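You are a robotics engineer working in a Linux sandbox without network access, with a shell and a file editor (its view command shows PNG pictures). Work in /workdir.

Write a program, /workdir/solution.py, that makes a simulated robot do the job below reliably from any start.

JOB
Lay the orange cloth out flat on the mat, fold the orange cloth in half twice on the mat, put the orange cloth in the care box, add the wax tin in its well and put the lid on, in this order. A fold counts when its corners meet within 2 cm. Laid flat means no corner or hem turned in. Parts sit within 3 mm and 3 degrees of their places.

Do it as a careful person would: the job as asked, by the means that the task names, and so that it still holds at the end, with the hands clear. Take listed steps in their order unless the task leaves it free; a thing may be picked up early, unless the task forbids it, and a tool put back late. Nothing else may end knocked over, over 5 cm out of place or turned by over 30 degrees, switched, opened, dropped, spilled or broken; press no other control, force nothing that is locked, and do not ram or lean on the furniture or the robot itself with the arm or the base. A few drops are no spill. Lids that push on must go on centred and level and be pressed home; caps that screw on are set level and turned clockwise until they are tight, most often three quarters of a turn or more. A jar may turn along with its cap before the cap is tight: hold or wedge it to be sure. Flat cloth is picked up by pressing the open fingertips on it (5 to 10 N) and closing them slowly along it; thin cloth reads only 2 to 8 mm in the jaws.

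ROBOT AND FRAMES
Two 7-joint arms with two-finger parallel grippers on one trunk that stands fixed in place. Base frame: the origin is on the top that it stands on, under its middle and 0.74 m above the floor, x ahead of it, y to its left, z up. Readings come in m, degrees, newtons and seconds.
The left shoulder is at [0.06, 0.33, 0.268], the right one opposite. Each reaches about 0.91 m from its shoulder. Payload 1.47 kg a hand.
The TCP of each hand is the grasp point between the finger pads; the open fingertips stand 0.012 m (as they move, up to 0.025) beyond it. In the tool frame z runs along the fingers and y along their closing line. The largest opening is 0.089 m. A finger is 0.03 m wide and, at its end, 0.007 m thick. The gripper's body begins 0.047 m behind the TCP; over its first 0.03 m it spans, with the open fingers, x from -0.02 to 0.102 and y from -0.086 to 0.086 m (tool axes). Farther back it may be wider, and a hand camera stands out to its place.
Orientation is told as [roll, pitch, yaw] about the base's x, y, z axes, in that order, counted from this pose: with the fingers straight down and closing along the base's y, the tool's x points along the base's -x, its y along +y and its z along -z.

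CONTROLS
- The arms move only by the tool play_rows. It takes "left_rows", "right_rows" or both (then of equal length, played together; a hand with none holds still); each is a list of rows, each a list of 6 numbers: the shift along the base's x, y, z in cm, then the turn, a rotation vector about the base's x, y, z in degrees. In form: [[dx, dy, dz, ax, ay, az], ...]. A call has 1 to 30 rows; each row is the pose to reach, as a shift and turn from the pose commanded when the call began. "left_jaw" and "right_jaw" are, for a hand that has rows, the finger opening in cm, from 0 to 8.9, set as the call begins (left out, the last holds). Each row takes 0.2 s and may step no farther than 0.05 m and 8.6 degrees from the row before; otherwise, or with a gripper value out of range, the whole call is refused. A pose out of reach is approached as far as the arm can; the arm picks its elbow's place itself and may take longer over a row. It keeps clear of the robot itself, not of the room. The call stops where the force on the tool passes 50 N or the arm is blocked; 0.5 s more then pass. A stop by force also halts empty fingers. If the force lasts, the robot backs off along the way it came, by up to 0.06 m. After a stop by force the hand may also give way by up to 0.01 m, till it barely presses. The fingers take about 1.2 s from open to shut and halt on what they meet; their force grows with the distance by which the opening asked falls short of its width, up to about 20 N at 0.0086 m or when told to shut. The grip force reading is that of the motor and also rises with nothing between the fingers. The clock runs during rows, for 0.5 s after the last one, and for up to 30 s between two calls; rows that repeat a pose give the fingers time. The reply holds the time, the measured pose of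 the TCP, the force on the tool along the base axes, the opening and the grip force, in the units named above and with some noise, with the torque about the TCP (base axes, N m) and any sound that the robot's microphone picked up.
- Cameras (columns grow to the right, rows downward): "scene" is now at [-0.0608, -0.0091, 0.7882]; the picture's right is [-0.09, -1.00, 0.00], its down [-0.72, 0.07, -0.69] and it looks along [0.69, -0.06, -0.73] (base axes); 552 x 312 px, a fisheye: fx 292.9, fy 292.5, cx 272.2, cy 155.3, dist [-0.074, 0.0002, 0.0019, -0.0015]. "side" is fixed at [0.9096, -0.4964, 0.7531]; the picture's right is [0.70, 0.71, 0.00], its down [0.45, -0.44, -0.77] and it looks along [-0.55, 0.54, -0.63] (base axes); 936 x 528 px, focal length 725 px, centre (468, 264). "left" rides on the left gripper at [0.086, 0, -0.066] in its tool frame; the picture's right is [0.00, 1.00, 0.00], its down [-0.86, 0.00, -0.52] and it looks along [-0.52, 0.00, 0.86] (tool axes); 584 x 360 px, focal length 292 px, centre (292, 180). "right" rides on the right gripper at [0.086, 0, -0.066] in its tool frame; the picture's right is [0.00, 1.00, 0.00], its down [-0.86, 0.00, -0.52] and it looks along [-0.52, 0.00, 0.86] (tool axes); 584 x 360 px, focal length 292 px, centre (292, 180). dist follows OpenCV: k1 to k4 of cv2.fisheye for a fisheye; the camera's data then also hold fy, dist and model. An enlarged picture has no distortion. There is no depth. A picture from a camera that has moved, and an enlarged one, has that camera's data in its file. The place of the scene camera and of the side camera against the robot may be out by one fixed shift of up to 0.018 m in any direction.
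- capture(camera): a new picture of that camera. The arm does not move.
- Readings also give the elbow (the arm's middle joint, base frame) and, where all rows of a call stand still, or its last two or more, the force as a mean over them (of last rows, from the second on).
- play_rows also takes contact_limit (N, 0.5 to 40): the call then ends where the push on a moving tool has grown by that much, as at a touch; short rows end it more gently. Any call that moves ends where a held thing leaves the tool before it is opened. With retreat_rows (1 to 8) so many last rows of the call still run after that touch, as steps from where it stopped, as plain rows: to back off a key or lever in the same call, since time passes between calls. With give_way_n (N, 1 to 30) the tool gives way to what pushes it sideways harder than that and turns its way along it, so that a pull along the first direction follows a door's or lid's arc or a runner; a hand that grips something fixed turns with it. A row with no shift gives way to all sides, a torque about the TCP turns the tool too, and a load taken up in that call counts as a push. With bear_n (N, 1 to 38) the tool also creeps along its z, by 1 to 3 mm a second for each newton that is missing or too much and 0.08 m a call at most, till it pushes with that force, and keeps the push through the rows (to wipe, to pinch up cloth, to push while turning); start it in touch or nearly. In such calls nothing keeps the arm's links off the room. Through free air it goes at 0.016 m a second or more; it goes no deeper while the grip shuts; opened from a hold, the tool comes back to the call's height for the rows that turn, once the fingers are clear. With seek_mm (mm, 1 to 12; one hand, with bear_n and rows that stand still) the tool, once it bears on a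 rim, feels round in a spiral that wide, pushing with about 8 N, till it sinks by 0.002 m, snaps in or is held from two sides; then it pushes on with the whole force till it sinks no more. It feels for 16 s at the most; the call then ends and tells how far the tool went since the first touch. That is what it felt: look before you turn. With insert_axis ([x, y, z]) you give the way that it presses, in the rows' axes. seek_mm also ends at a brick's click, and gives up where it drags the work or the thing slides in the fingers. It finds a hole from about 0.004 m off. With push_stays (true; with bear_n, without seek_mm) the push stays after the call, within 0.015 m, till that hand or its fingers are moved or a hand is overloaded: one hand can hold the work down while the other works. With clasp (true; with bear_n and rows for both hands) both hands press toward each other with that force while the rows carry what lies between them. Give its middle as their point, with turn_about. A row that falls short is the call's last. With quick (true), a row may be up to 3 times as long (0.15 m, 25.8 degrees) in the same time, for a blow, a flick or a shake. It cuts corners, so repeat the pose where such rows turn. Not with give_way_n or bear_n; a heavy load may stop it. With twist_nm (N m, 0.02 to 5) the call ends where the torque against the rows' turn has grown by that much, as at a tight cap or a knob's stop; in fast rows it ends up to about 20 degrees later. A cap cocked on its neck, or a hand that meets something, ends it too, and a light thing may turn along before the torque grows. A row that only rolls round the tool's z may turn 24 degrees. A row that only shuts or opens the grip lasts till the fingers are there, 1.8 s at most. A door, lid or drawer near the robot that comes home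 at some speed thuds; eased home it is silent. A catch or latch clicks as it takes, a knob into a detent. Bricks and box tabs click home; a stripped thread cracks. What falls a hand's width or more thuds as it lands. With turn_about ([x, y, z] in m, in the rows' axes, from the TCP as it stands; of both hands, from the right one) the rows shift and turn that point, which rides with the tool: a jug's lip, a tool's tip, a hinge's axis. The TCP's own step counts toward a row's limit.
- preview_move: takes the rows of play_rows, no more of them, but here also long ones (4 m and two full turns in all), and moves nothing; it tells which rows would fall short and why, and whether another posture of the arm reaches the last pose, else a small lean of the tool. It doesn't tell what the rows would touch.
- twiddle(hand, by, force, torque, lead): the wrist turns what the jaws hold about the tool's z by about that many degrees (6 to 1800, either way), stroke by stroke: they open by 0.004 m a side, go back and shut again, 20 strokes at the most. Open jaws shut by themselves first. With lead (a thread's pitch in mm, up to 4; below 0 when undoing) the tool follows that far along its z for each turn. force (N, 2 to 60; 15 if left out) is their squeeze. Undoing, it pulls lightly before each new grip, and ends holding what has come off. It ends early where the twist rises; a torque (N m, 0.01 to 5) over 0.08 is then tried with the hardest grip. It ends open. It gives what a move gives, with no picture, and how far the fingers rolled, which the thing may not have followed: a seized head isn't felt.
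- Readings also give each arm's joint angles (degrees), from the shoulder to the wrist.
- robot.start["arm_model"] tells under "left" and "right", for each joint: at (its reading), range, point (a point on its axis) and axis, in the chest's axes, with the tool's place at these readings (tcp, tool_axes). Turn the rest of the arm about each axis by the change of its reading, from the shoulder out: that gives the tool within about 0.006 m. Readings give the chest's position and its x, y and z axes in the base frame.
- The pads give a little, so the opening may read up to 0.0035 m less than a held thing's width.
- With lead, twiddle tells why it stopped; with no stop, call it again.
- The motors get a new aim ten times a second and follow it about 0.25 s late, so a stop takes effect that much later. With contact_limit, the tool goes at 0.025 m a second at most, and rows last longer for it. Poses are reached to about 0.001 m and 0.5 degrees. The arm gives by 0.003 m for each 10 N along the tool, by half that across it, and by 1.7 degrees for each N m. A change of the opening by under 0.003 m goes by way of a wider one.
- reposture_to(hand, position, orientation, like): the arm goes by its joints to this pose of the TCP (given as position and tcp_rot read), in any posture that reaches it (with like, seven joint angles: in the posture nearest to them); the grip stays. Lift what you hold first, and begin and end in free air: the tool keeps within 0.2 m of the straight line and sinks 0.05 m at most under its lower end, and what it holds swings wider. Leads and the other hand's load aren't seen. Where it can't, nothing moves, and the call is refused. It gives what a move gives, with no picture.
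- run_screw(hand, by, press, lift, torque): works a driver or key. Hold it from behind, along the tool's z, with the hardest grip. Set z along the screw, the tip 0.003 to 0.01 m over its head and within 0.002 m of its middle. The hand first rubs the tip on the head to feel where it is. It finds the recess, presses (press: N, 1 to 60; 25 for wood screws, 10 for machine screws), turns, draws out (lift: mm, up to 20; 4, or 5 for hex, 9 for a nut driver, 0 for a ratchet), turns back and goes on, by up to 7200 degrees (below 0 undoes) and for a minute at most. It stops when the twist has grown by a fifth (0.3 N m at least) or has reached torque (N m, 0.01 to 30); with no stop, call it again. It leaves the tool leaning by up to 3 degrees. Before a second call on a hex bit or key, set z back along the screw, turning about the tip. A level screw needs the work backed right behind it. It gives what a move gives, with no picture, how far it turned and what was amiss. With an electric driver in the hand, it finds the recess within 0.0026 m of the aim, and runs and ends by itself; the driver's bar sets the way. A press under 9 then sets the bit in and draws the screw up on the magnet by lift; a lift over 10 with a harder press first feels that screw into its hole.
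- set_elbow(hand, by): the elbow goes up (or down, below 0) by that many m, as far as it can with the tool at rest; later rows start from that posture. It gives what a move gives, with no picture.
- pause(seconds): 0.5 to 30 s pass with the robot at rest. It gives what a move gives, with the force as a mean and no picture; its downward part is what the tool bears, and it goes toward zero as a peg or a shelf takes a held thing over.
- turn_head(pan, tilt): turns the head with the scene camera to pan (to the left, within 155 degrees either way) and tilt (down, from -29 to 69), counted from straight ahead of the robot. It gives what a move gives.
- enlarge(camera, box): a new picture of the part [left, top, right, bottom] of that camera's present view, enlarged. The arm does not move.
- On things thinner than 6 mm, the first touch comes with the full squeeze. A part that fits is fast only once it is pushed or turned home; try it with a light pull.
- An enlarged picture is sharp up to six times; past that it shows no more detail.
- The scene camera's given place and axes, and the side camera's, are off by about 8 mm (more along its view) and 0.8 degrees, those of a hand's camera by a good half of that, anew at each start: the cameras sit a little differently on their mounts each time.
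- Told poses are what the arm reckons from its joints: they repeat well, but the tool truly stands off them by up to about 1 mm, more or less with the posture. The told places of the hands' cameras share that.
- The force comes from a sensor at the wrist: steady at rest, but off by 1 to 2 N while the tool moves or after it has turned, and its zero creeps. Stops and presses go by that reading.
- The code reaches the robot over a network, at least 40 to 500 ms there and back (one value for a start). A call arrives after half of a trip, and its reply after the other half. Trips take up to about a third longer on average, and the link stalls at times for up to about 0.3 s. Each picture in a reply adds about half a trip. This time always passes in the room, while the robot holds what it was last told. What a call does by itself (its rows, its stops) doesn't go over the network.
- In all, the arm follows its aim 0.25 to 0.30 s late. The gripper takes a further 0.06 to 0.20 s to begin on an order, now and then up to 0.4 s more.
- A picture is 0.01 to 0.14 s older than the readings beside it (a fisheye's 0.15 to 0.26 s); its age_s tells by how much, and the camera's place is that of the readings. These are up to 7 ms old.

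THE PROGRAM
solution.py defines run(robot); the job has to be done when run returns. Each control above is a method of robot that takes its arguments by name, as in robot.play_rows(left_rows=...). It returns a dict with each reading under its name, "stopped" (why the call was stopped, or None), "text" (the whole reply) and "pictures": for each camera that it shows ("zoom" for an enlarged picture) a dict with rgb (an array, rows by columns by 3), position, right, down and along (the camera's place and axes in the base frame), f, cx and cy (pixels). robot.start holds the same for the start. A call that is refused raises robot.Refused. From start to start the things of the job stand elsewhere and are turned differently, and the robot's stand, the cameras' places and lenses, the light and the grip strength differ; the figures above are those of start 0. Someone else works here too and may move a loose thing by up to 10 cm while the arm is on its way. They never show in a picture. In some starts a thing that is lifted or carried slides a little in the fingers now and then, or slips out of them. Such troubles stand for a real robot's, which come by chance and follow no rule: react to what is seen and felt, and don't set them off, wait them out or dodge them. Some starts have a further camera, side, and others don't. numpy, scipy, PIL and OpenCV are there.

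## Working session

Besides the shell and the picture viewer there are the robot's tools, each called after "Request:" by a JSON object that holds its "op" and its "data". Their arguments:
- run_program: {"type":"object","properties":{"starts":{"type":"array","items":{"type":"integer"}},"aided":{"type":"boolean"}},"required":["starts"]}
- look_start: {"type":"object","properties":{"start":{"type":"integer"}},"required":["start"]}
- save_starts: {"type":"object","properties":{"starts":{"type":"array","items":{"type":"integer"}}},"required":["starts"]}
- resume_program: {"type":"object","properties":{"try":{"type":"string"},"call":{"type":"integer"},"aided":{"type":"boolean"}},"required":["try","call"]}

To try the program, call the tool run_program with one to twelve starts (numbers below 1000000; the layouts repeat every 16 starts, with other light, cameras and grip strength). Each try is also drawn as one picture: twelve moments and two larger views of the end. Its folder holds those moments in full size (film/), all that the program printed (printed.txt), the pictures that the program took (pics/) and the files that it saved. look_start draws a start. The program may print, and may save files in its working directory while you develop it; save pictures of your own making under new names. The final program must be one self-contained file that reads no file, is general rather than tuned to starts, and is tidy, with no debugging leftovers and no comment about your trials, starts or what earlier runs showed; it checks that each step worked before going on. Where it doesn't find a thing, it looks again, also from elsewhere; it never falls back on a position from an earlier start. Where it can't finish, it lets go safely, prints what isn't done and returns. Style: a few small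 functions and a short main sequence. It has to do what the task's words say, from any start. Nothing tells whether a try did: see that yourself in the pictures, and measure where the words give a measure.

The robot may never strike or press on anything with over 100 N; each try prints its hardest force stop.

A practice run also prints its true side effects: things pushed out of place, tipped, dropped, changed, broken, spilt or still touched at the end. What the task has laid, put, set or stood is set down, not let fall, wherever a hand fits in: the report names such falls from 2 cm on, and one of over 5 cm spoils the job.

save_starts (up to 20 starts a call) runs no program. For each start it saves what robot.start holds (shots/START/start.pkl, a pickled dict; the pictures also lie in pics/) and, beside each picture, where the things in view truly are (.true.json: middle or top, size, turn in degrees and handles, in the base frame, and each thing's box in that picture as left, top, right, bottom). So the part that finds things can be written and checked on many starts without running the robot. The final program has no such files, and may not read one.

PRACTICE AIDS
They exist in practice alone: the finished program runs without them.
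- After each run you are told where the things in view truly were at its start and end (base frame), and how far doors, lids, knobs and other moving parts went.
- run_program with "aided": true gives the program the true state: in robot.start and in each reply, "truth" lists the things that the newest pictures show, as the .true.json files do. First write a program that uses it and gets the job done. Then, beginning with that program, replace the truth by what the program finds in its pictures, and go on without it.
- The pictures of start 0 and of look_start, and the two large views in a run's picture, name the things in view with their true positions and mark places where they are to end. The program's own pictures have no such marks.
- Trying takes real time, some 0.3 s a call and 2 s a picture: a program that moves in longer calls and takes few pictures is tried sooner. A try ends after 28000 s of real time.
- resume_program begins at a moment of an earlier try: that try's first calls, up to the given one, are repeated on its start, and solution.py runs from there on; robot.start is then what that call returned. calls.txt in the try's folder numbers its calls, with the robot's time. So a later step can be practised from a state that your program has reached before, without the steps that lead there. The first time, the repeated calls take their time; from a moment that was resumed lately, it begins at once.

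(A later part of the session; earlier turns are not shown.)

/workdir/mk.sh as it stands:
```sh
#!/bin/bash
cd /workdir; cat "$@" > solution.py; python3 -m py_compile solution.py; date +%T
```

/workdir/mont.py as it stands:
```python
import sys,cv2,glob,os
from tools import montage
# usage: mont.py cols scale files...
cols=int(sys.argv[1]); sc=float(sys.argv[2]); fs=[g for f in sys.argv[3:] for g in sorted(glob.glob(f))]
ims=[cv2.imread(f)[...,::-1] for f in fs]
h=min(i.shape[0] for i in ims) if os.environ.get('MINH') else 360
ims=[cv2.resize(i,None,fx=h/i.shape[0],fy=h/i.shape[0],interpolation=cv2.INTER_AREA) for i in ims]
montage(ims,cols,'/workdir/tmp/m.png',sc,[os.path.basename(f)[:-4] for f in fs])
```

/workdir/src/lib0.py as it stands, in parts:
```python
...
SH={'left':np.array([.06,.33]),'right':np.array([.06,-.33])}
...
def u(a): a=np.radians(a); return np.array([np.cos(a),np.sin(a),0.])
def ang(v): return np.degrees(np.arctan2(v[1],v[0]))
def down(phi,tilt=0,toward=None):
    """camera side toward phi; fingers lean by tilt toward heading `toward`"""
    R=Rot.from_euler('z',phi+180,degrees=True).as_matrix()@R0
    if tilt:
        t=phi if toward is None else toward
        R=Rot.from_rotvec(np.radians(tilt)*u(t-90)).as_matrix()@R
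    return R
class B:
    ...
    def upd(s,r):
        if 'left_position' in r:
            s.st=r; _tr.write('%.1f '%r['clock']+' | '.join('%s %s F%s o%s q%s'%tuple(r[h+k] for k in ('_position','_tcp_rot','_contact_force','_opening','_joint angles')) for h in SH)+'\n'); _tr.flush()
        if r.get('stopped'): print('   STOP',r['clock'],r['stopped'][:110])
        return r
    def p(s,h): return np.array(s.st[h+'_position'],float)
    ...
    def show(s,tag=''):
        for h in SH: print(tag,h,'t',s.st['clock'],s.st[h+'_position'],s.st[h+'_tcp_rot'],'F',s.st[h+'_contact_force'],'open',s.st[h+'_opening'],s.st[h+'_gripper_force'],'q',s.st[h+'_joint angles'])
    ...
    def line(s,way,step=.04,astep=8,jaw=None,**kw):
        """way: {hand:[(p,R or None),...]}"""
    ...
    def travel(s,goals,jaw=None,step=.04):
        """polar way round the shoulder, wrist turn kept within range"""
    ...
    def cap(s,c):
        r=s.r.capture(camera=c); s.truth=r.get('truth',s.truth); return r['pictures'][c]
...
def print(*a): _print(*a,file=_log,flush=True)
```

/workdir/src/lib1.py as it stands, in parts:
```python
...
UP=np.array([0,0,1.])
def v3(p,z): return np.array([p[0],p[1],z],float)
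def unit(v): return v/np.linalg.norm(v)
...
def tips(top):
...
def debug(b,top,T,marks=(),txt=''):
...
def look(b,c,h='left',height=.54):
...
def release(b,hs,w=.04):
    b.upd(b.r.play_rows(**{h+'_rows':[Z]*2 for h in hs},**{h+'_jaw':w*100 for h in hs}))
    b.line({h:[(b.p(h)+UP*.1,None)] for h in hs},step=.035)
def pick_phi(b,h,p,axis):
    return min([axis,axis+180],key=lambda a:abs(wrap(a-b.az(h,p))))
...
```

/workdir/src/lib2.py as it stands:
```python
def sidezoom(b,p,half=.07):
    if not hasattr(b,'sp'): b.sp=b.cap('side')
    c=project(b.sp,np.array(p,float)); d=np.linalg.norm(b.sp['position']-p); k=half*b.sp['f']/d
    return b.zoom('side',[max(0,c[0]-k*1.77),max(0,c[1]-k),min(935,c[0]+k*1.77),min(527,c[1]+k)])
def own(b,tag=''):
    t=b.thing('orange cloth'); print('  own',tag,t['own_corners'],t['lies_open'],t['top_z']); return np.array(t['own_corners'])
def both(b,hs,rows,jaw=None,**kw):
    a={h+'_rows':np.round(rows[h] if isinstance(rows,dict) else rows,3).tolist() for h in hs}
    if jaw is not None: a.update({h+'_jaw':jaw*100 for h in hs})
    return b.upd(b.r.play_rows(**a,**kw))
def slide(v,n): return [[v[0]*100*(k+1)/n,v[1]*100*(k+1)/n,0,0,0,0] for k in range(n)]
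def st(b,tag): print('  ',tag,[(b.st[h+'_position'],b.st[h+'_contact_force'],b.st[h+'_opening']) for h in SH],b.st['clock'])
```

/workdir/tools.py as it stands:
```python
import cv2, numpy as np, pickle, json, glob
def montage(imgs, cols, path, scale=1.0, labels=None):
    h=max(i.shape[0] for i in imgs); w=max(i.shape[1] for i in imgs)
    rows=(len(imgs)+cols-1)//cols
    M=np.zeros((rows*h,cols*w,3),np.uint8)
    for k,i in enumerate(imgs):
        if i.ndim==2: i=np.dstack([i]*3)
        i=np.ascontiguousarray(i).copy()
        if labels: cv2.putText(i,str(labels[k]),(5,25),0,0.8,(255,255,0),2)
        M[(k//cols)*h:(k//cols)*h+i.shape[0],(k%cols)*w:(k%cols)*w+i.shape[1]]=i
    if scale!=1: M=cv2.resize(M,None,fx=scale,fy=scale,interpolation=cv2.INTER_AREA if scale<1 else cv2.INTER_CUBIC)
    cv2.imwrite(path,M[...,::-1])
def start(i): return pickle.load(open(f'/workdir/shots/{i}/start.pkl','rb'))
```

View /workdir/tmp/m.png

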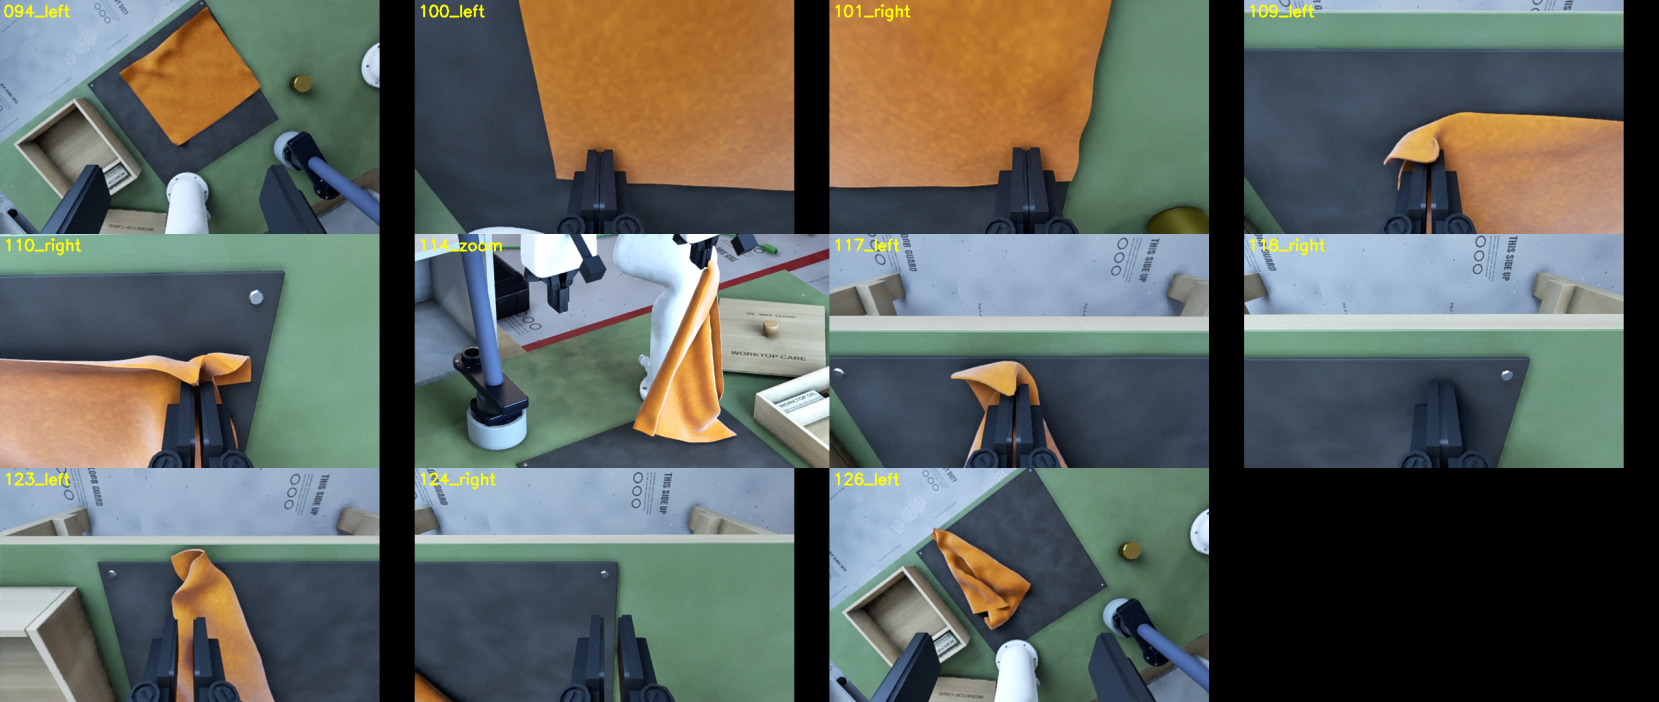

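```bash
cd /workdir; cat >> src/lib3.py <<'E'
def reach(h,p,R):
    z=R[:,2]; w=np.array(p)-.247*z-[*SH[h],.268]; rad=w-z*(w@z)
    return np.linalg.norm(w-.076*unit(rad))
def pitched(h,p,phi):
    for t in sorted(np.arange(-45,46,1.),key=abs):
        R=down(phi,t)
        if .165<reach(h,p,R)<.63: return R
    return None
def lean(h,p,phi):
    az=ang(np.array(p[:2])-SH[h])
    for t in sorted(np.arange(-50,50.1,.5),key=abs):
        R=down(phi,t,az)
        if .175<reach(h,p,R)<.625: return R
    return down(phi)
def ext(w): return .025-.013*(w/.089)**3
def try_pinch(b,h,p,c,w,F,steps=1,roll=0,push=0,tag='',keep=False):
    """c: closing heading, outer finger to inner finger"""
    phi=pick_phi(b,h,p,c+90); R=pitched(h,v3(p,.03),phi); Rr=Rot.from_rotvec(np.radians(roll)*u(c-90)).as_matrix()@R
    tipoff=R[:,2]*ext(w); low=abs(R[2,0])*.015+np.radians(abs(roll))*(w/2+.007)
    q=v3(p,.006+low)-tipoff
    b.travel({h:(q+UP*.035,Rr)},jaw={h:w},step=.05); b.line({h:[(q,None)]},step=.02)
    both(b,[h],[Z]*2,bear_n=F); z=(float(b.p(h)[2]),b.st[h+'_contact_force'][2]); t0=b.st['clock']
    if push: both(b,[h],slide(u(c)*push,3),bear_n=F)
    for k in range(steps): both(b,[h],[Z]*(4 if steps==1 else 1),jaw=w*(1-(k+1)/steps),bear_n=F)
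    o=b.st[h+'_opening']
    print(h,tag,'w',w,'F',F,'steps',steps,'roll',roll,'push',push,z,'->',(float(b.p(h)[2]),b.st[h+'_contact_force'][2]),'OPEN',o,round(b.st['clock']-t0,1))
    b.cap(h)
    if o<.001: b.line({h:[(b.p(h)+UP*.03,None)]})
    return o>=.001
E
cat > src/e9.py <<'E'
def run(robot):
    b=B(robot); b.st=robot.play_rows(left_rows=[Z]); A=np.array
    b.travel({'left':([.33,.42,.3],down(20))},step=.05)
    c=A([.204,-.018])
    for w,F,steps in ((.04,8,4),(.05,12,1),(.05,8,1),(.06,8,1),(.06,8,4),(.08,8,1)):
        if try_pinch(b,'right',c+[.01+w/2,.02],0,w,F,steps,tag='perp'): break
    both(b,['right'],[Z]*3,jaw=.03); b.line({'right':[(b.p('right')+UP*.05,None)]}); b.travel({'right':([.3,-.3,.3],down(0))},step=.05)
    c=A([.198,.275])
    for w,F,roll,push in ((.04,6,4,0),(.04,6,4,.008),(.05,6,4,.01)):
        if try_pinch(b,'left',c+[.02,-.01-w/2],-90,w,F,1,roll,push,tag='par'): break
    b.show(); b.line({'left':[(b.p('left')+UP*.1,None)]}); b.cap('left');b.show()
    r=b.upd(robot.set_elbow(hand='left',by=.2)); b.show(); print(r['text'][:200])
E
./mk.sh src/lib[0-3].py src/e9.py
```

```text
07:05:37
```

Request:
{"op": "resume_program", "data": {"try": "runs/007_start9", "call": 69, "aided": true}}

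```text
start 9: the program ran to its end; ended at 231 s after 34 calls; force stops 0; side effects: care cloth is still touched; picture: runs/012_start9/film.png
truly, at the start (base frame, m): orange cloth middle [0.372, -0.189, 0.017], its own corners [[0.357, -0.3, 0.001], [0.364, -0.204, 0.001], [0.281, -0.125, 0.001], [0.492, -0.16, 0.001]], 33% lying open; mat top [0.29, 0.18, 0.003], turned 90.0 degrees; care box top [0.359, 0.505, 0.005], turned 90.0 degrees; wax tin middle [0.153, -0.107, 0.016], turned -87.0 degrees; box lid middle [0.009, 0.589, 0.02], turned 49.0 degrees; care box middle [0.329, 0.505, 0.028], turned 90.0 degrees; oil flask middle [0.233, 0.474, 0.018], turned 90.0 degrees
truly, at the end (base frame, m): orange cloth middle [0.324, 0.137, 0.029], its own corners [[0.181, 0.004, 0.004], [0.195, 0.236, 0.103], [0.422, 0.281, 0.004], [0.427, -0.008, 0.004]], 77% lying open; mat top [0.29, 0.18, 0.003], turned 90.0 degrees; care box top [0.359, 0.505, 0.005], turned 90.0 degrees; wax tin middle [0.153, -0.107, 0.016], turned -87.0 degrees; box lid middle [0.009, 0.589, 0.02], turned 49.0 degrees; oil flask middle [0.233, 0.474, 0.018], turned 90.0 degrees; care box middle [0.329, 0.505, 0.028], turned 90.0 degrees
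```

```bash
cd /workdir; D=$(ls -d runs/012*); sed 's/np.float64//g' $D/log.txt | grep -v "^ right t" | cut -c1-170 | uniq;  python3 mont.py 4 0.6 $(ls $D/pics/*.png | grep -v side | grep -v 000_ ) 
```

```text
right perp w 0.04 F 8 steps 4 roll 0 push 0 (0.0288, 15.6) -> (0.0293, 3.1) OPEN 0.0 10.2
   STOP 198.6 stopped in row 1 (right hand): the held thing left the tool; the commanded pose is now the measured one
right perp w 0.05 F 12 steps 1 roll 0 push 0 (0.027, 19.0) -> (0.0292, 18.2) OPEN 0.0024 4.8
left par w 0.04 F 6 steps 1 roll 4 push 0 (0.0328, 9.3) -> (0.0323, 1.7) OPEN 0.0 2.0
left par w 0.04 F 6 steps 1 roll 4 push 0.008 (0.0319, 4.8) -> (0.0314, 7.8) OPEN 0.0024 3.7
 left t 228.2 [0.2247, 0.2364, 0.0314] [3.7, -15.9, 178.8] F [0.2, 1.5, 7.8] open 0.0024 27.8 q [40.1, -20.5, -22.2, 173.5, 1.5, 39.5, 18.1]
 left t 229.6 [0.2227, 0.2371, 0.1294] [4.0, -16.3, 178.7] F [-0.1, -0.4, 0.1] open 0.0024 27.7 q [35.0, -42.2, -16.5, 166.9, -1.1, 67.7, 23.8]
 left t 230.9 [0.2232, 0.2368, 0.1299] [4.0, -16.3, 178.7] F [0.0, -0.1, -0.1] open 0.0024 27.5 q [27.0, -41.0, -7.9, 166.8, 4.6, 67.9, 18.7]
clock: 230.9
left_position: [0.2232, 0.2368, 0.1299]
left_tcp_rot: [4.0, -16.3, 178.7]
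left_contact_force: [0.0, -0.1, -0.1]
left_torque: [0.02, -0.02, 0.05]
left_opening: 0.0024
left_gripper_force: 2
```

View /workdir/tmp/m.png

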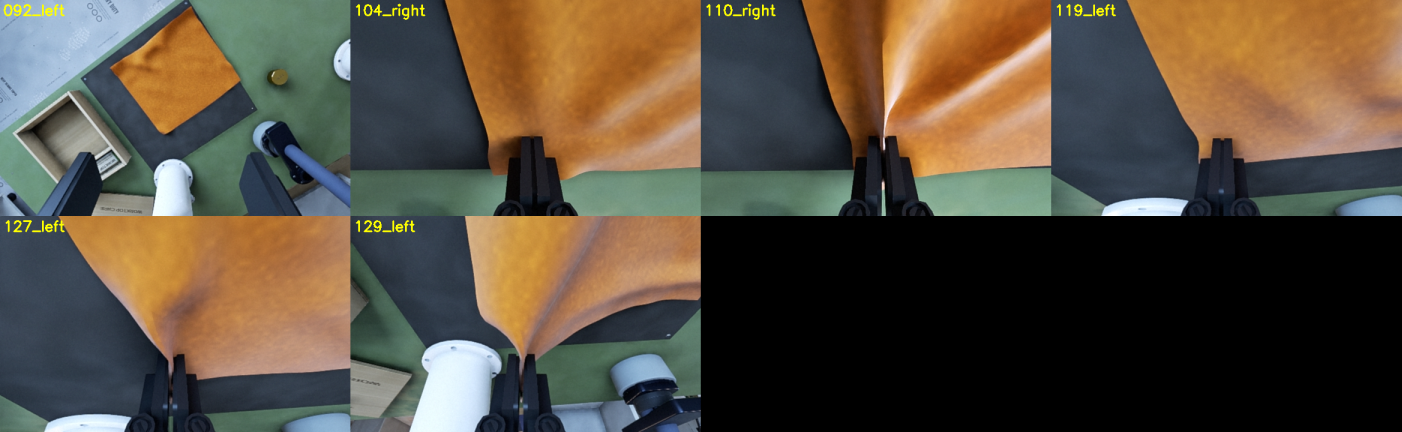

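```bash
cd /workdir; cat > src/lib4.py <<'E'
def tcp_for(p,R,w,gap):
    return v3(p,.0045+gap+abs(R[2,0])*.015)-R[:,2]*ext(w)
def pinch(b,spots,w=.06,F=9):
    G={h:(p,pitched(h,v3(p,.03),phi)) for h,(p,phi) in spots.items()}
    b.travel({h:(tcp_for(p,R,w,.05),R) for h,(p,R) in G.items()},jaw={h:w for h in spots},step=.05)
    b.line({h:[(tcp_for(p,R,w,.002),R)] for h,(p,R) in G.items()},step=.025)
    both(b,G,[Z]*2,bear_n=F); z=[(float(b.p(h)[2]),b.st[h+'_contact_force'][2]) for h in G]; t0=b.st['clock']
    both(b,G,[Z]*4,jaw=0,bear_n=F)
    print('  pinch',z,'->',[(float(b.p(h)[2]),b.st[h+'_contact_force'][2],b.st[h+'_opening']) for h in G],round(b.st['clock']-t0,1))
    return all(b.st[h+'_opening']>.001 for h in spots)
def pair_path(b,keys,phis,step=.04,**kw):
    way={h:[] for h in SH}
    for k,(c,th,sp) in enumerate(keys):
        for h,sg in (('left',1),('right',-1)):
            p=c+sg*u(th)*sp/2; R=pitched(h,p+UP*.025,th+phis[h]) if c[2]<.03 else None
            if R is None: R=lean(h,p+UP*.025,th+phis[h])
            way[h].append((p-R[:,2]*.025+UP*abs(R[2,0])*.015*(c[2]<.03),R))
    return b.line(way,step=step,**kw)
def lay_edge(b,cr,cl,O,es,side,mode,w=.06,pics=True):
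    e=unit(cl-cr); th=ang(e); n=side*u(th+90)[:2]
    ins,fw=(w/2+.008,.013) if mode=='par' else (.013,w/2+.008)
    pr,pl=cr+e*ins+n*fw,cl-e*ins+n*fw
    phis={'left':-90,'right':-90} if mode=='par' else {'left':0,'right':0}
    ok=pinch(b,{'left':(pl,th+phis['left']),'right':(pr,th+phis['right'])},w)
    if pics: b.cap('left');b.cap('right')
    if not ok: release(b,SH); return
    sp=np.linalg.norm(pl-pr); c=(pl+pr)/2; d=-side*u(es+90)[:2]; end=O+d*(.137 if mode=='par' else .083); mid=O-d*.15
    sp0=sp
    if mode=='par': sp=L-2*(w+.008)
    else: sp=L-2*ins-.003
    pair_path(b,[(v3(c+(mid-c)*.3,.15),th,min(sp0,sp+.02)),(v3(mid,.32),es,sp)],phis,.05)
    pair_path(b,[(v3(mid,.32),es,sp+.07)],phis,.007,contact_limit=1); st(b,'taut')
    sp=np.linalg.norm((b.p('left')+b.R('left')[:,2]*.025)-(b.p('right')+b.R('right')[:,2]*.025))-.004; print(sp0,sp)
    if pics: sidezoom(b,v3(mid,.2),.18); own(b,'hang')
    E=u(es)[:2]; T=np.linalg.norm(end-mid)
    last=[(v3(end,.02),es,sp),(v3(end,.006),es,sp-.016)] if mode=='par' else [(v3(end+d*.008,.02),es,sp),(v3(end,.006),es,sp)]
    pair_path(b,[(v3(end-d*T*k,z),es,sp) for k,z in ((.9,.26),(.65,.17),(.35,.085),(.1,.03))]+last,phis,.035)
    both(b,SH,[Z]*2,bear_n=9); st(b,'down')
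    if pics: b.cap('left');b.cap('right'); own(b,'down')
    out={h:(sg*E*.045+d*.008 if mode=='par' else d*.042+sg*E*.006) for h,sg in (('left',1),('right',-1))}
    both(b,SH,{h:[r[:2]+[-.35*((k+1)/6)**2]+r[3:] for k,r in enumerate(slide(out[h],6))] for h in SH},jaw=w,bear_n=9); st(b,'open')
    b.line({h:[(b.p(h)+UP*.06,None)] for h in SH},step=.035)
    if pics: b.cap('left');b.cap('right')
    top=look(b,O); debug(b,top,tips(top)[0]); return top
E
cat > src/e10.py <<'E'
def run(robot):
    b=B(robot); b.st=robot.play_rows(left_rows=[Z]); O=np.array([.325,.14]); es=90
    b.cap('left'); C=own(b)
    lay_edge(b,C[0][:2],C[1][:2]+[0,.006],O,es,-1,'par')
    C=own(b)
    lay_edge(b,C[3][:2],C[2][:2],O,es,1,'perp')
E
./mk.sh src/lib[0-4].py src/e10.py
```

```text
07:08:16
```

Request:
{"op": "resume_program", "data": {"try": "runs/007_start9", "call": 69, "aided": true}}

```text
start 9: the program ran to its end; ended at 236 s after 41 calls; force stops 0; side effects: none; picture: runs/013_start9/film.png
truly, at the start (base frame, m): orange cloth middle [0.372, -0.189, 0.017], its own corners [[0.357, -0.3, 0.001], [0.364, -0.204, 0.001], [0.281, -0.125, 0.001], [0.492, -0.16, 0.001]], 33% lying open; mat top [0.29, 0.18, 0.003], turned 90.0 degrees; care box top [0.359, 0.505, 0.005], turned 90.0 degrees; wax tin middle [0.153, -0.107, 0.016], turned -87.0 degrees; box lid middle [0.009, 0.589, 0.02], turned 49.0 degrees; care box middle [0.329, 0.505, 0.028], turned 90.0 degrees; oil flask middle [0.233, 0.474, 0.018], turned 90.0 degrees
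truly, at the end (base frame, m): orange cloth middle [0.339, 0.125, 0.007], its own corners [[0.224, -0.026, 0.004], [0.243, 0.249, 0.004], [0.414, 0.279, 0.004], [0.379, -0.01, 0.004]], 73% lying open; mat top [0.29, 0.18, 0.003], turned 90.0 degrees; care box top [0.359, 0.505, 0.005], turned 90.0 degrees; wax tin middle [0.153, -0.107, 0.016], turned -87.0 degrees; box lid middle [0.009, 0.589, 0.02], turned 49.0 degrees
```

```bash
cd /workdir; D=$(ls -d runs/013*); sed 's/np.float64//g' $D/log.txt | cut -c1-170 | uniq;  python3 mont.py 4 0.65 $(ls $D/pics/*.png | grep -v side | grep -v 000_ | tail -n +2) 
```

```text
  own  [[0.204, -0.018, 0.004], [0.198, 0.269, 0.004], [0.428, 0.28, 0.004], [0.427, -0.008, 0.004]] 0.87 0.019
  pinch [(0.0273, 13.6), (0.0251, 15.4)] -> [(0.0315, 10.4, 0.0024), (0.0293, 9.2, 0.0036)] 6.2
   STOP 194.9 stopped in row 4 (right hand): the force on the tool changed by as much as was asked; the commanded pose now l
   taut [([0.4741, 0.2422, 0.3433], [0.0, -0.7, 0.2], 0.0024), ([0.4742, 0.0354, 0.3427], [0.0, 0.9, 0.5], 0.0032)] 194.9
0.2170614270080592 0.20288843986209168
  own hang [[0.458, 0.034, 0.298], [0.492, 0.25, 0.295], [0.479, 0.294, 0.111], [0.476, 0.018, 0.088]] 0.22 0.339
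   down [([0.1958, 0.2338, 0.032], [-1.7, 2.2, 14.6], 0.0024), ([0.1887, 0.0465, 0.0294], [-0.1, -4.2, 7.0], 0.0032)] 200.9
  own down [[0.175, 0.028, 0.003], [0.213, 0.247, 0.004], [0.441, 0.289, 0.005], [0.448, 0.015, 0.004]] 0.87 0.023
   open [([0.189, 0.2759, 0.0272], [0.2, -11.3, 12.6], 0.0624), ([0.1817, 0.0052, 0.025], [0.4, 4.8, 6.0], 0.0609)] 203.1
   STOP 204.1 stopped in row 2 (left hand): the held thing left the tool; the commanded pose is now the measured one
  cloth [[0.168, -0.006, 0.004], [0.183, 0.27, 0.004], [0.442, 0.289, 0.006], [0.448, 0.015, 0.004]] 0.97 0.021 area 0.961 t 208.3
  own  [[0.168, -0.006, 0.004], [0.183, 0.27, 0.004], [0.442, 0.289, 0.006], [0.448, 0.015, 0.004]] 0.97 0.021
  pinch [(0.025, 12.6), (0.0255, 9.9)] -> [(0.0297, 9.0, 0.0104), (0.0297, 8.7, 0.0024)] 4.0
   STOP 223.5 stopped in row 2 (left hand): the force on the tool changed by as much as was asked; the commanded pose now li
   taut [([0.1723, 0.2754, 0.3397], [0.0, -0.4, -0.1], 0.0032), ([0.1742, 0.0035, 0.3406], [0.2, -0.2, 0.0], 0.0024)] 223.5
0.24806568555731306 0.2677774890469586
  own hang [[0.166, -0.028, 0.093], [0.178, 0.254, 0.093], [0.172, 0.282, 0.305], [0.17, -0.009, 0.287]] 0.09 0.337
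   down [([0.4117, 0.2728, 0.0358], [1.4, -1.3, 9.4], 0.0032), ([0.4107, 0.0062, 0.0306], [1.9, -3.1, 8.2], 0.0024)] 228.4
  own down [[0.224, -0.026, 0.004], [0.243, 0.249, 0.004], [0.414, 0.281, 0.004], [0.382, -0.009, 0.004]] 0.68 0.036
   open [([0.4496, 0.2796, 0.026], [-1.8, -0.7, 3.9], 0.06), ([0.4482, 0.002, 0.0261], [-4.4, -0.7, 7.3], 0.0612)] 230.6
  cloth [[0.224, -0.026, 0.004], [0.243, 0.249, 0.004], [0.414, 0.279, 0.004], [0.379, -0.01, 0.004]] 0.73 0.023 area 0.704 t 235.8
```

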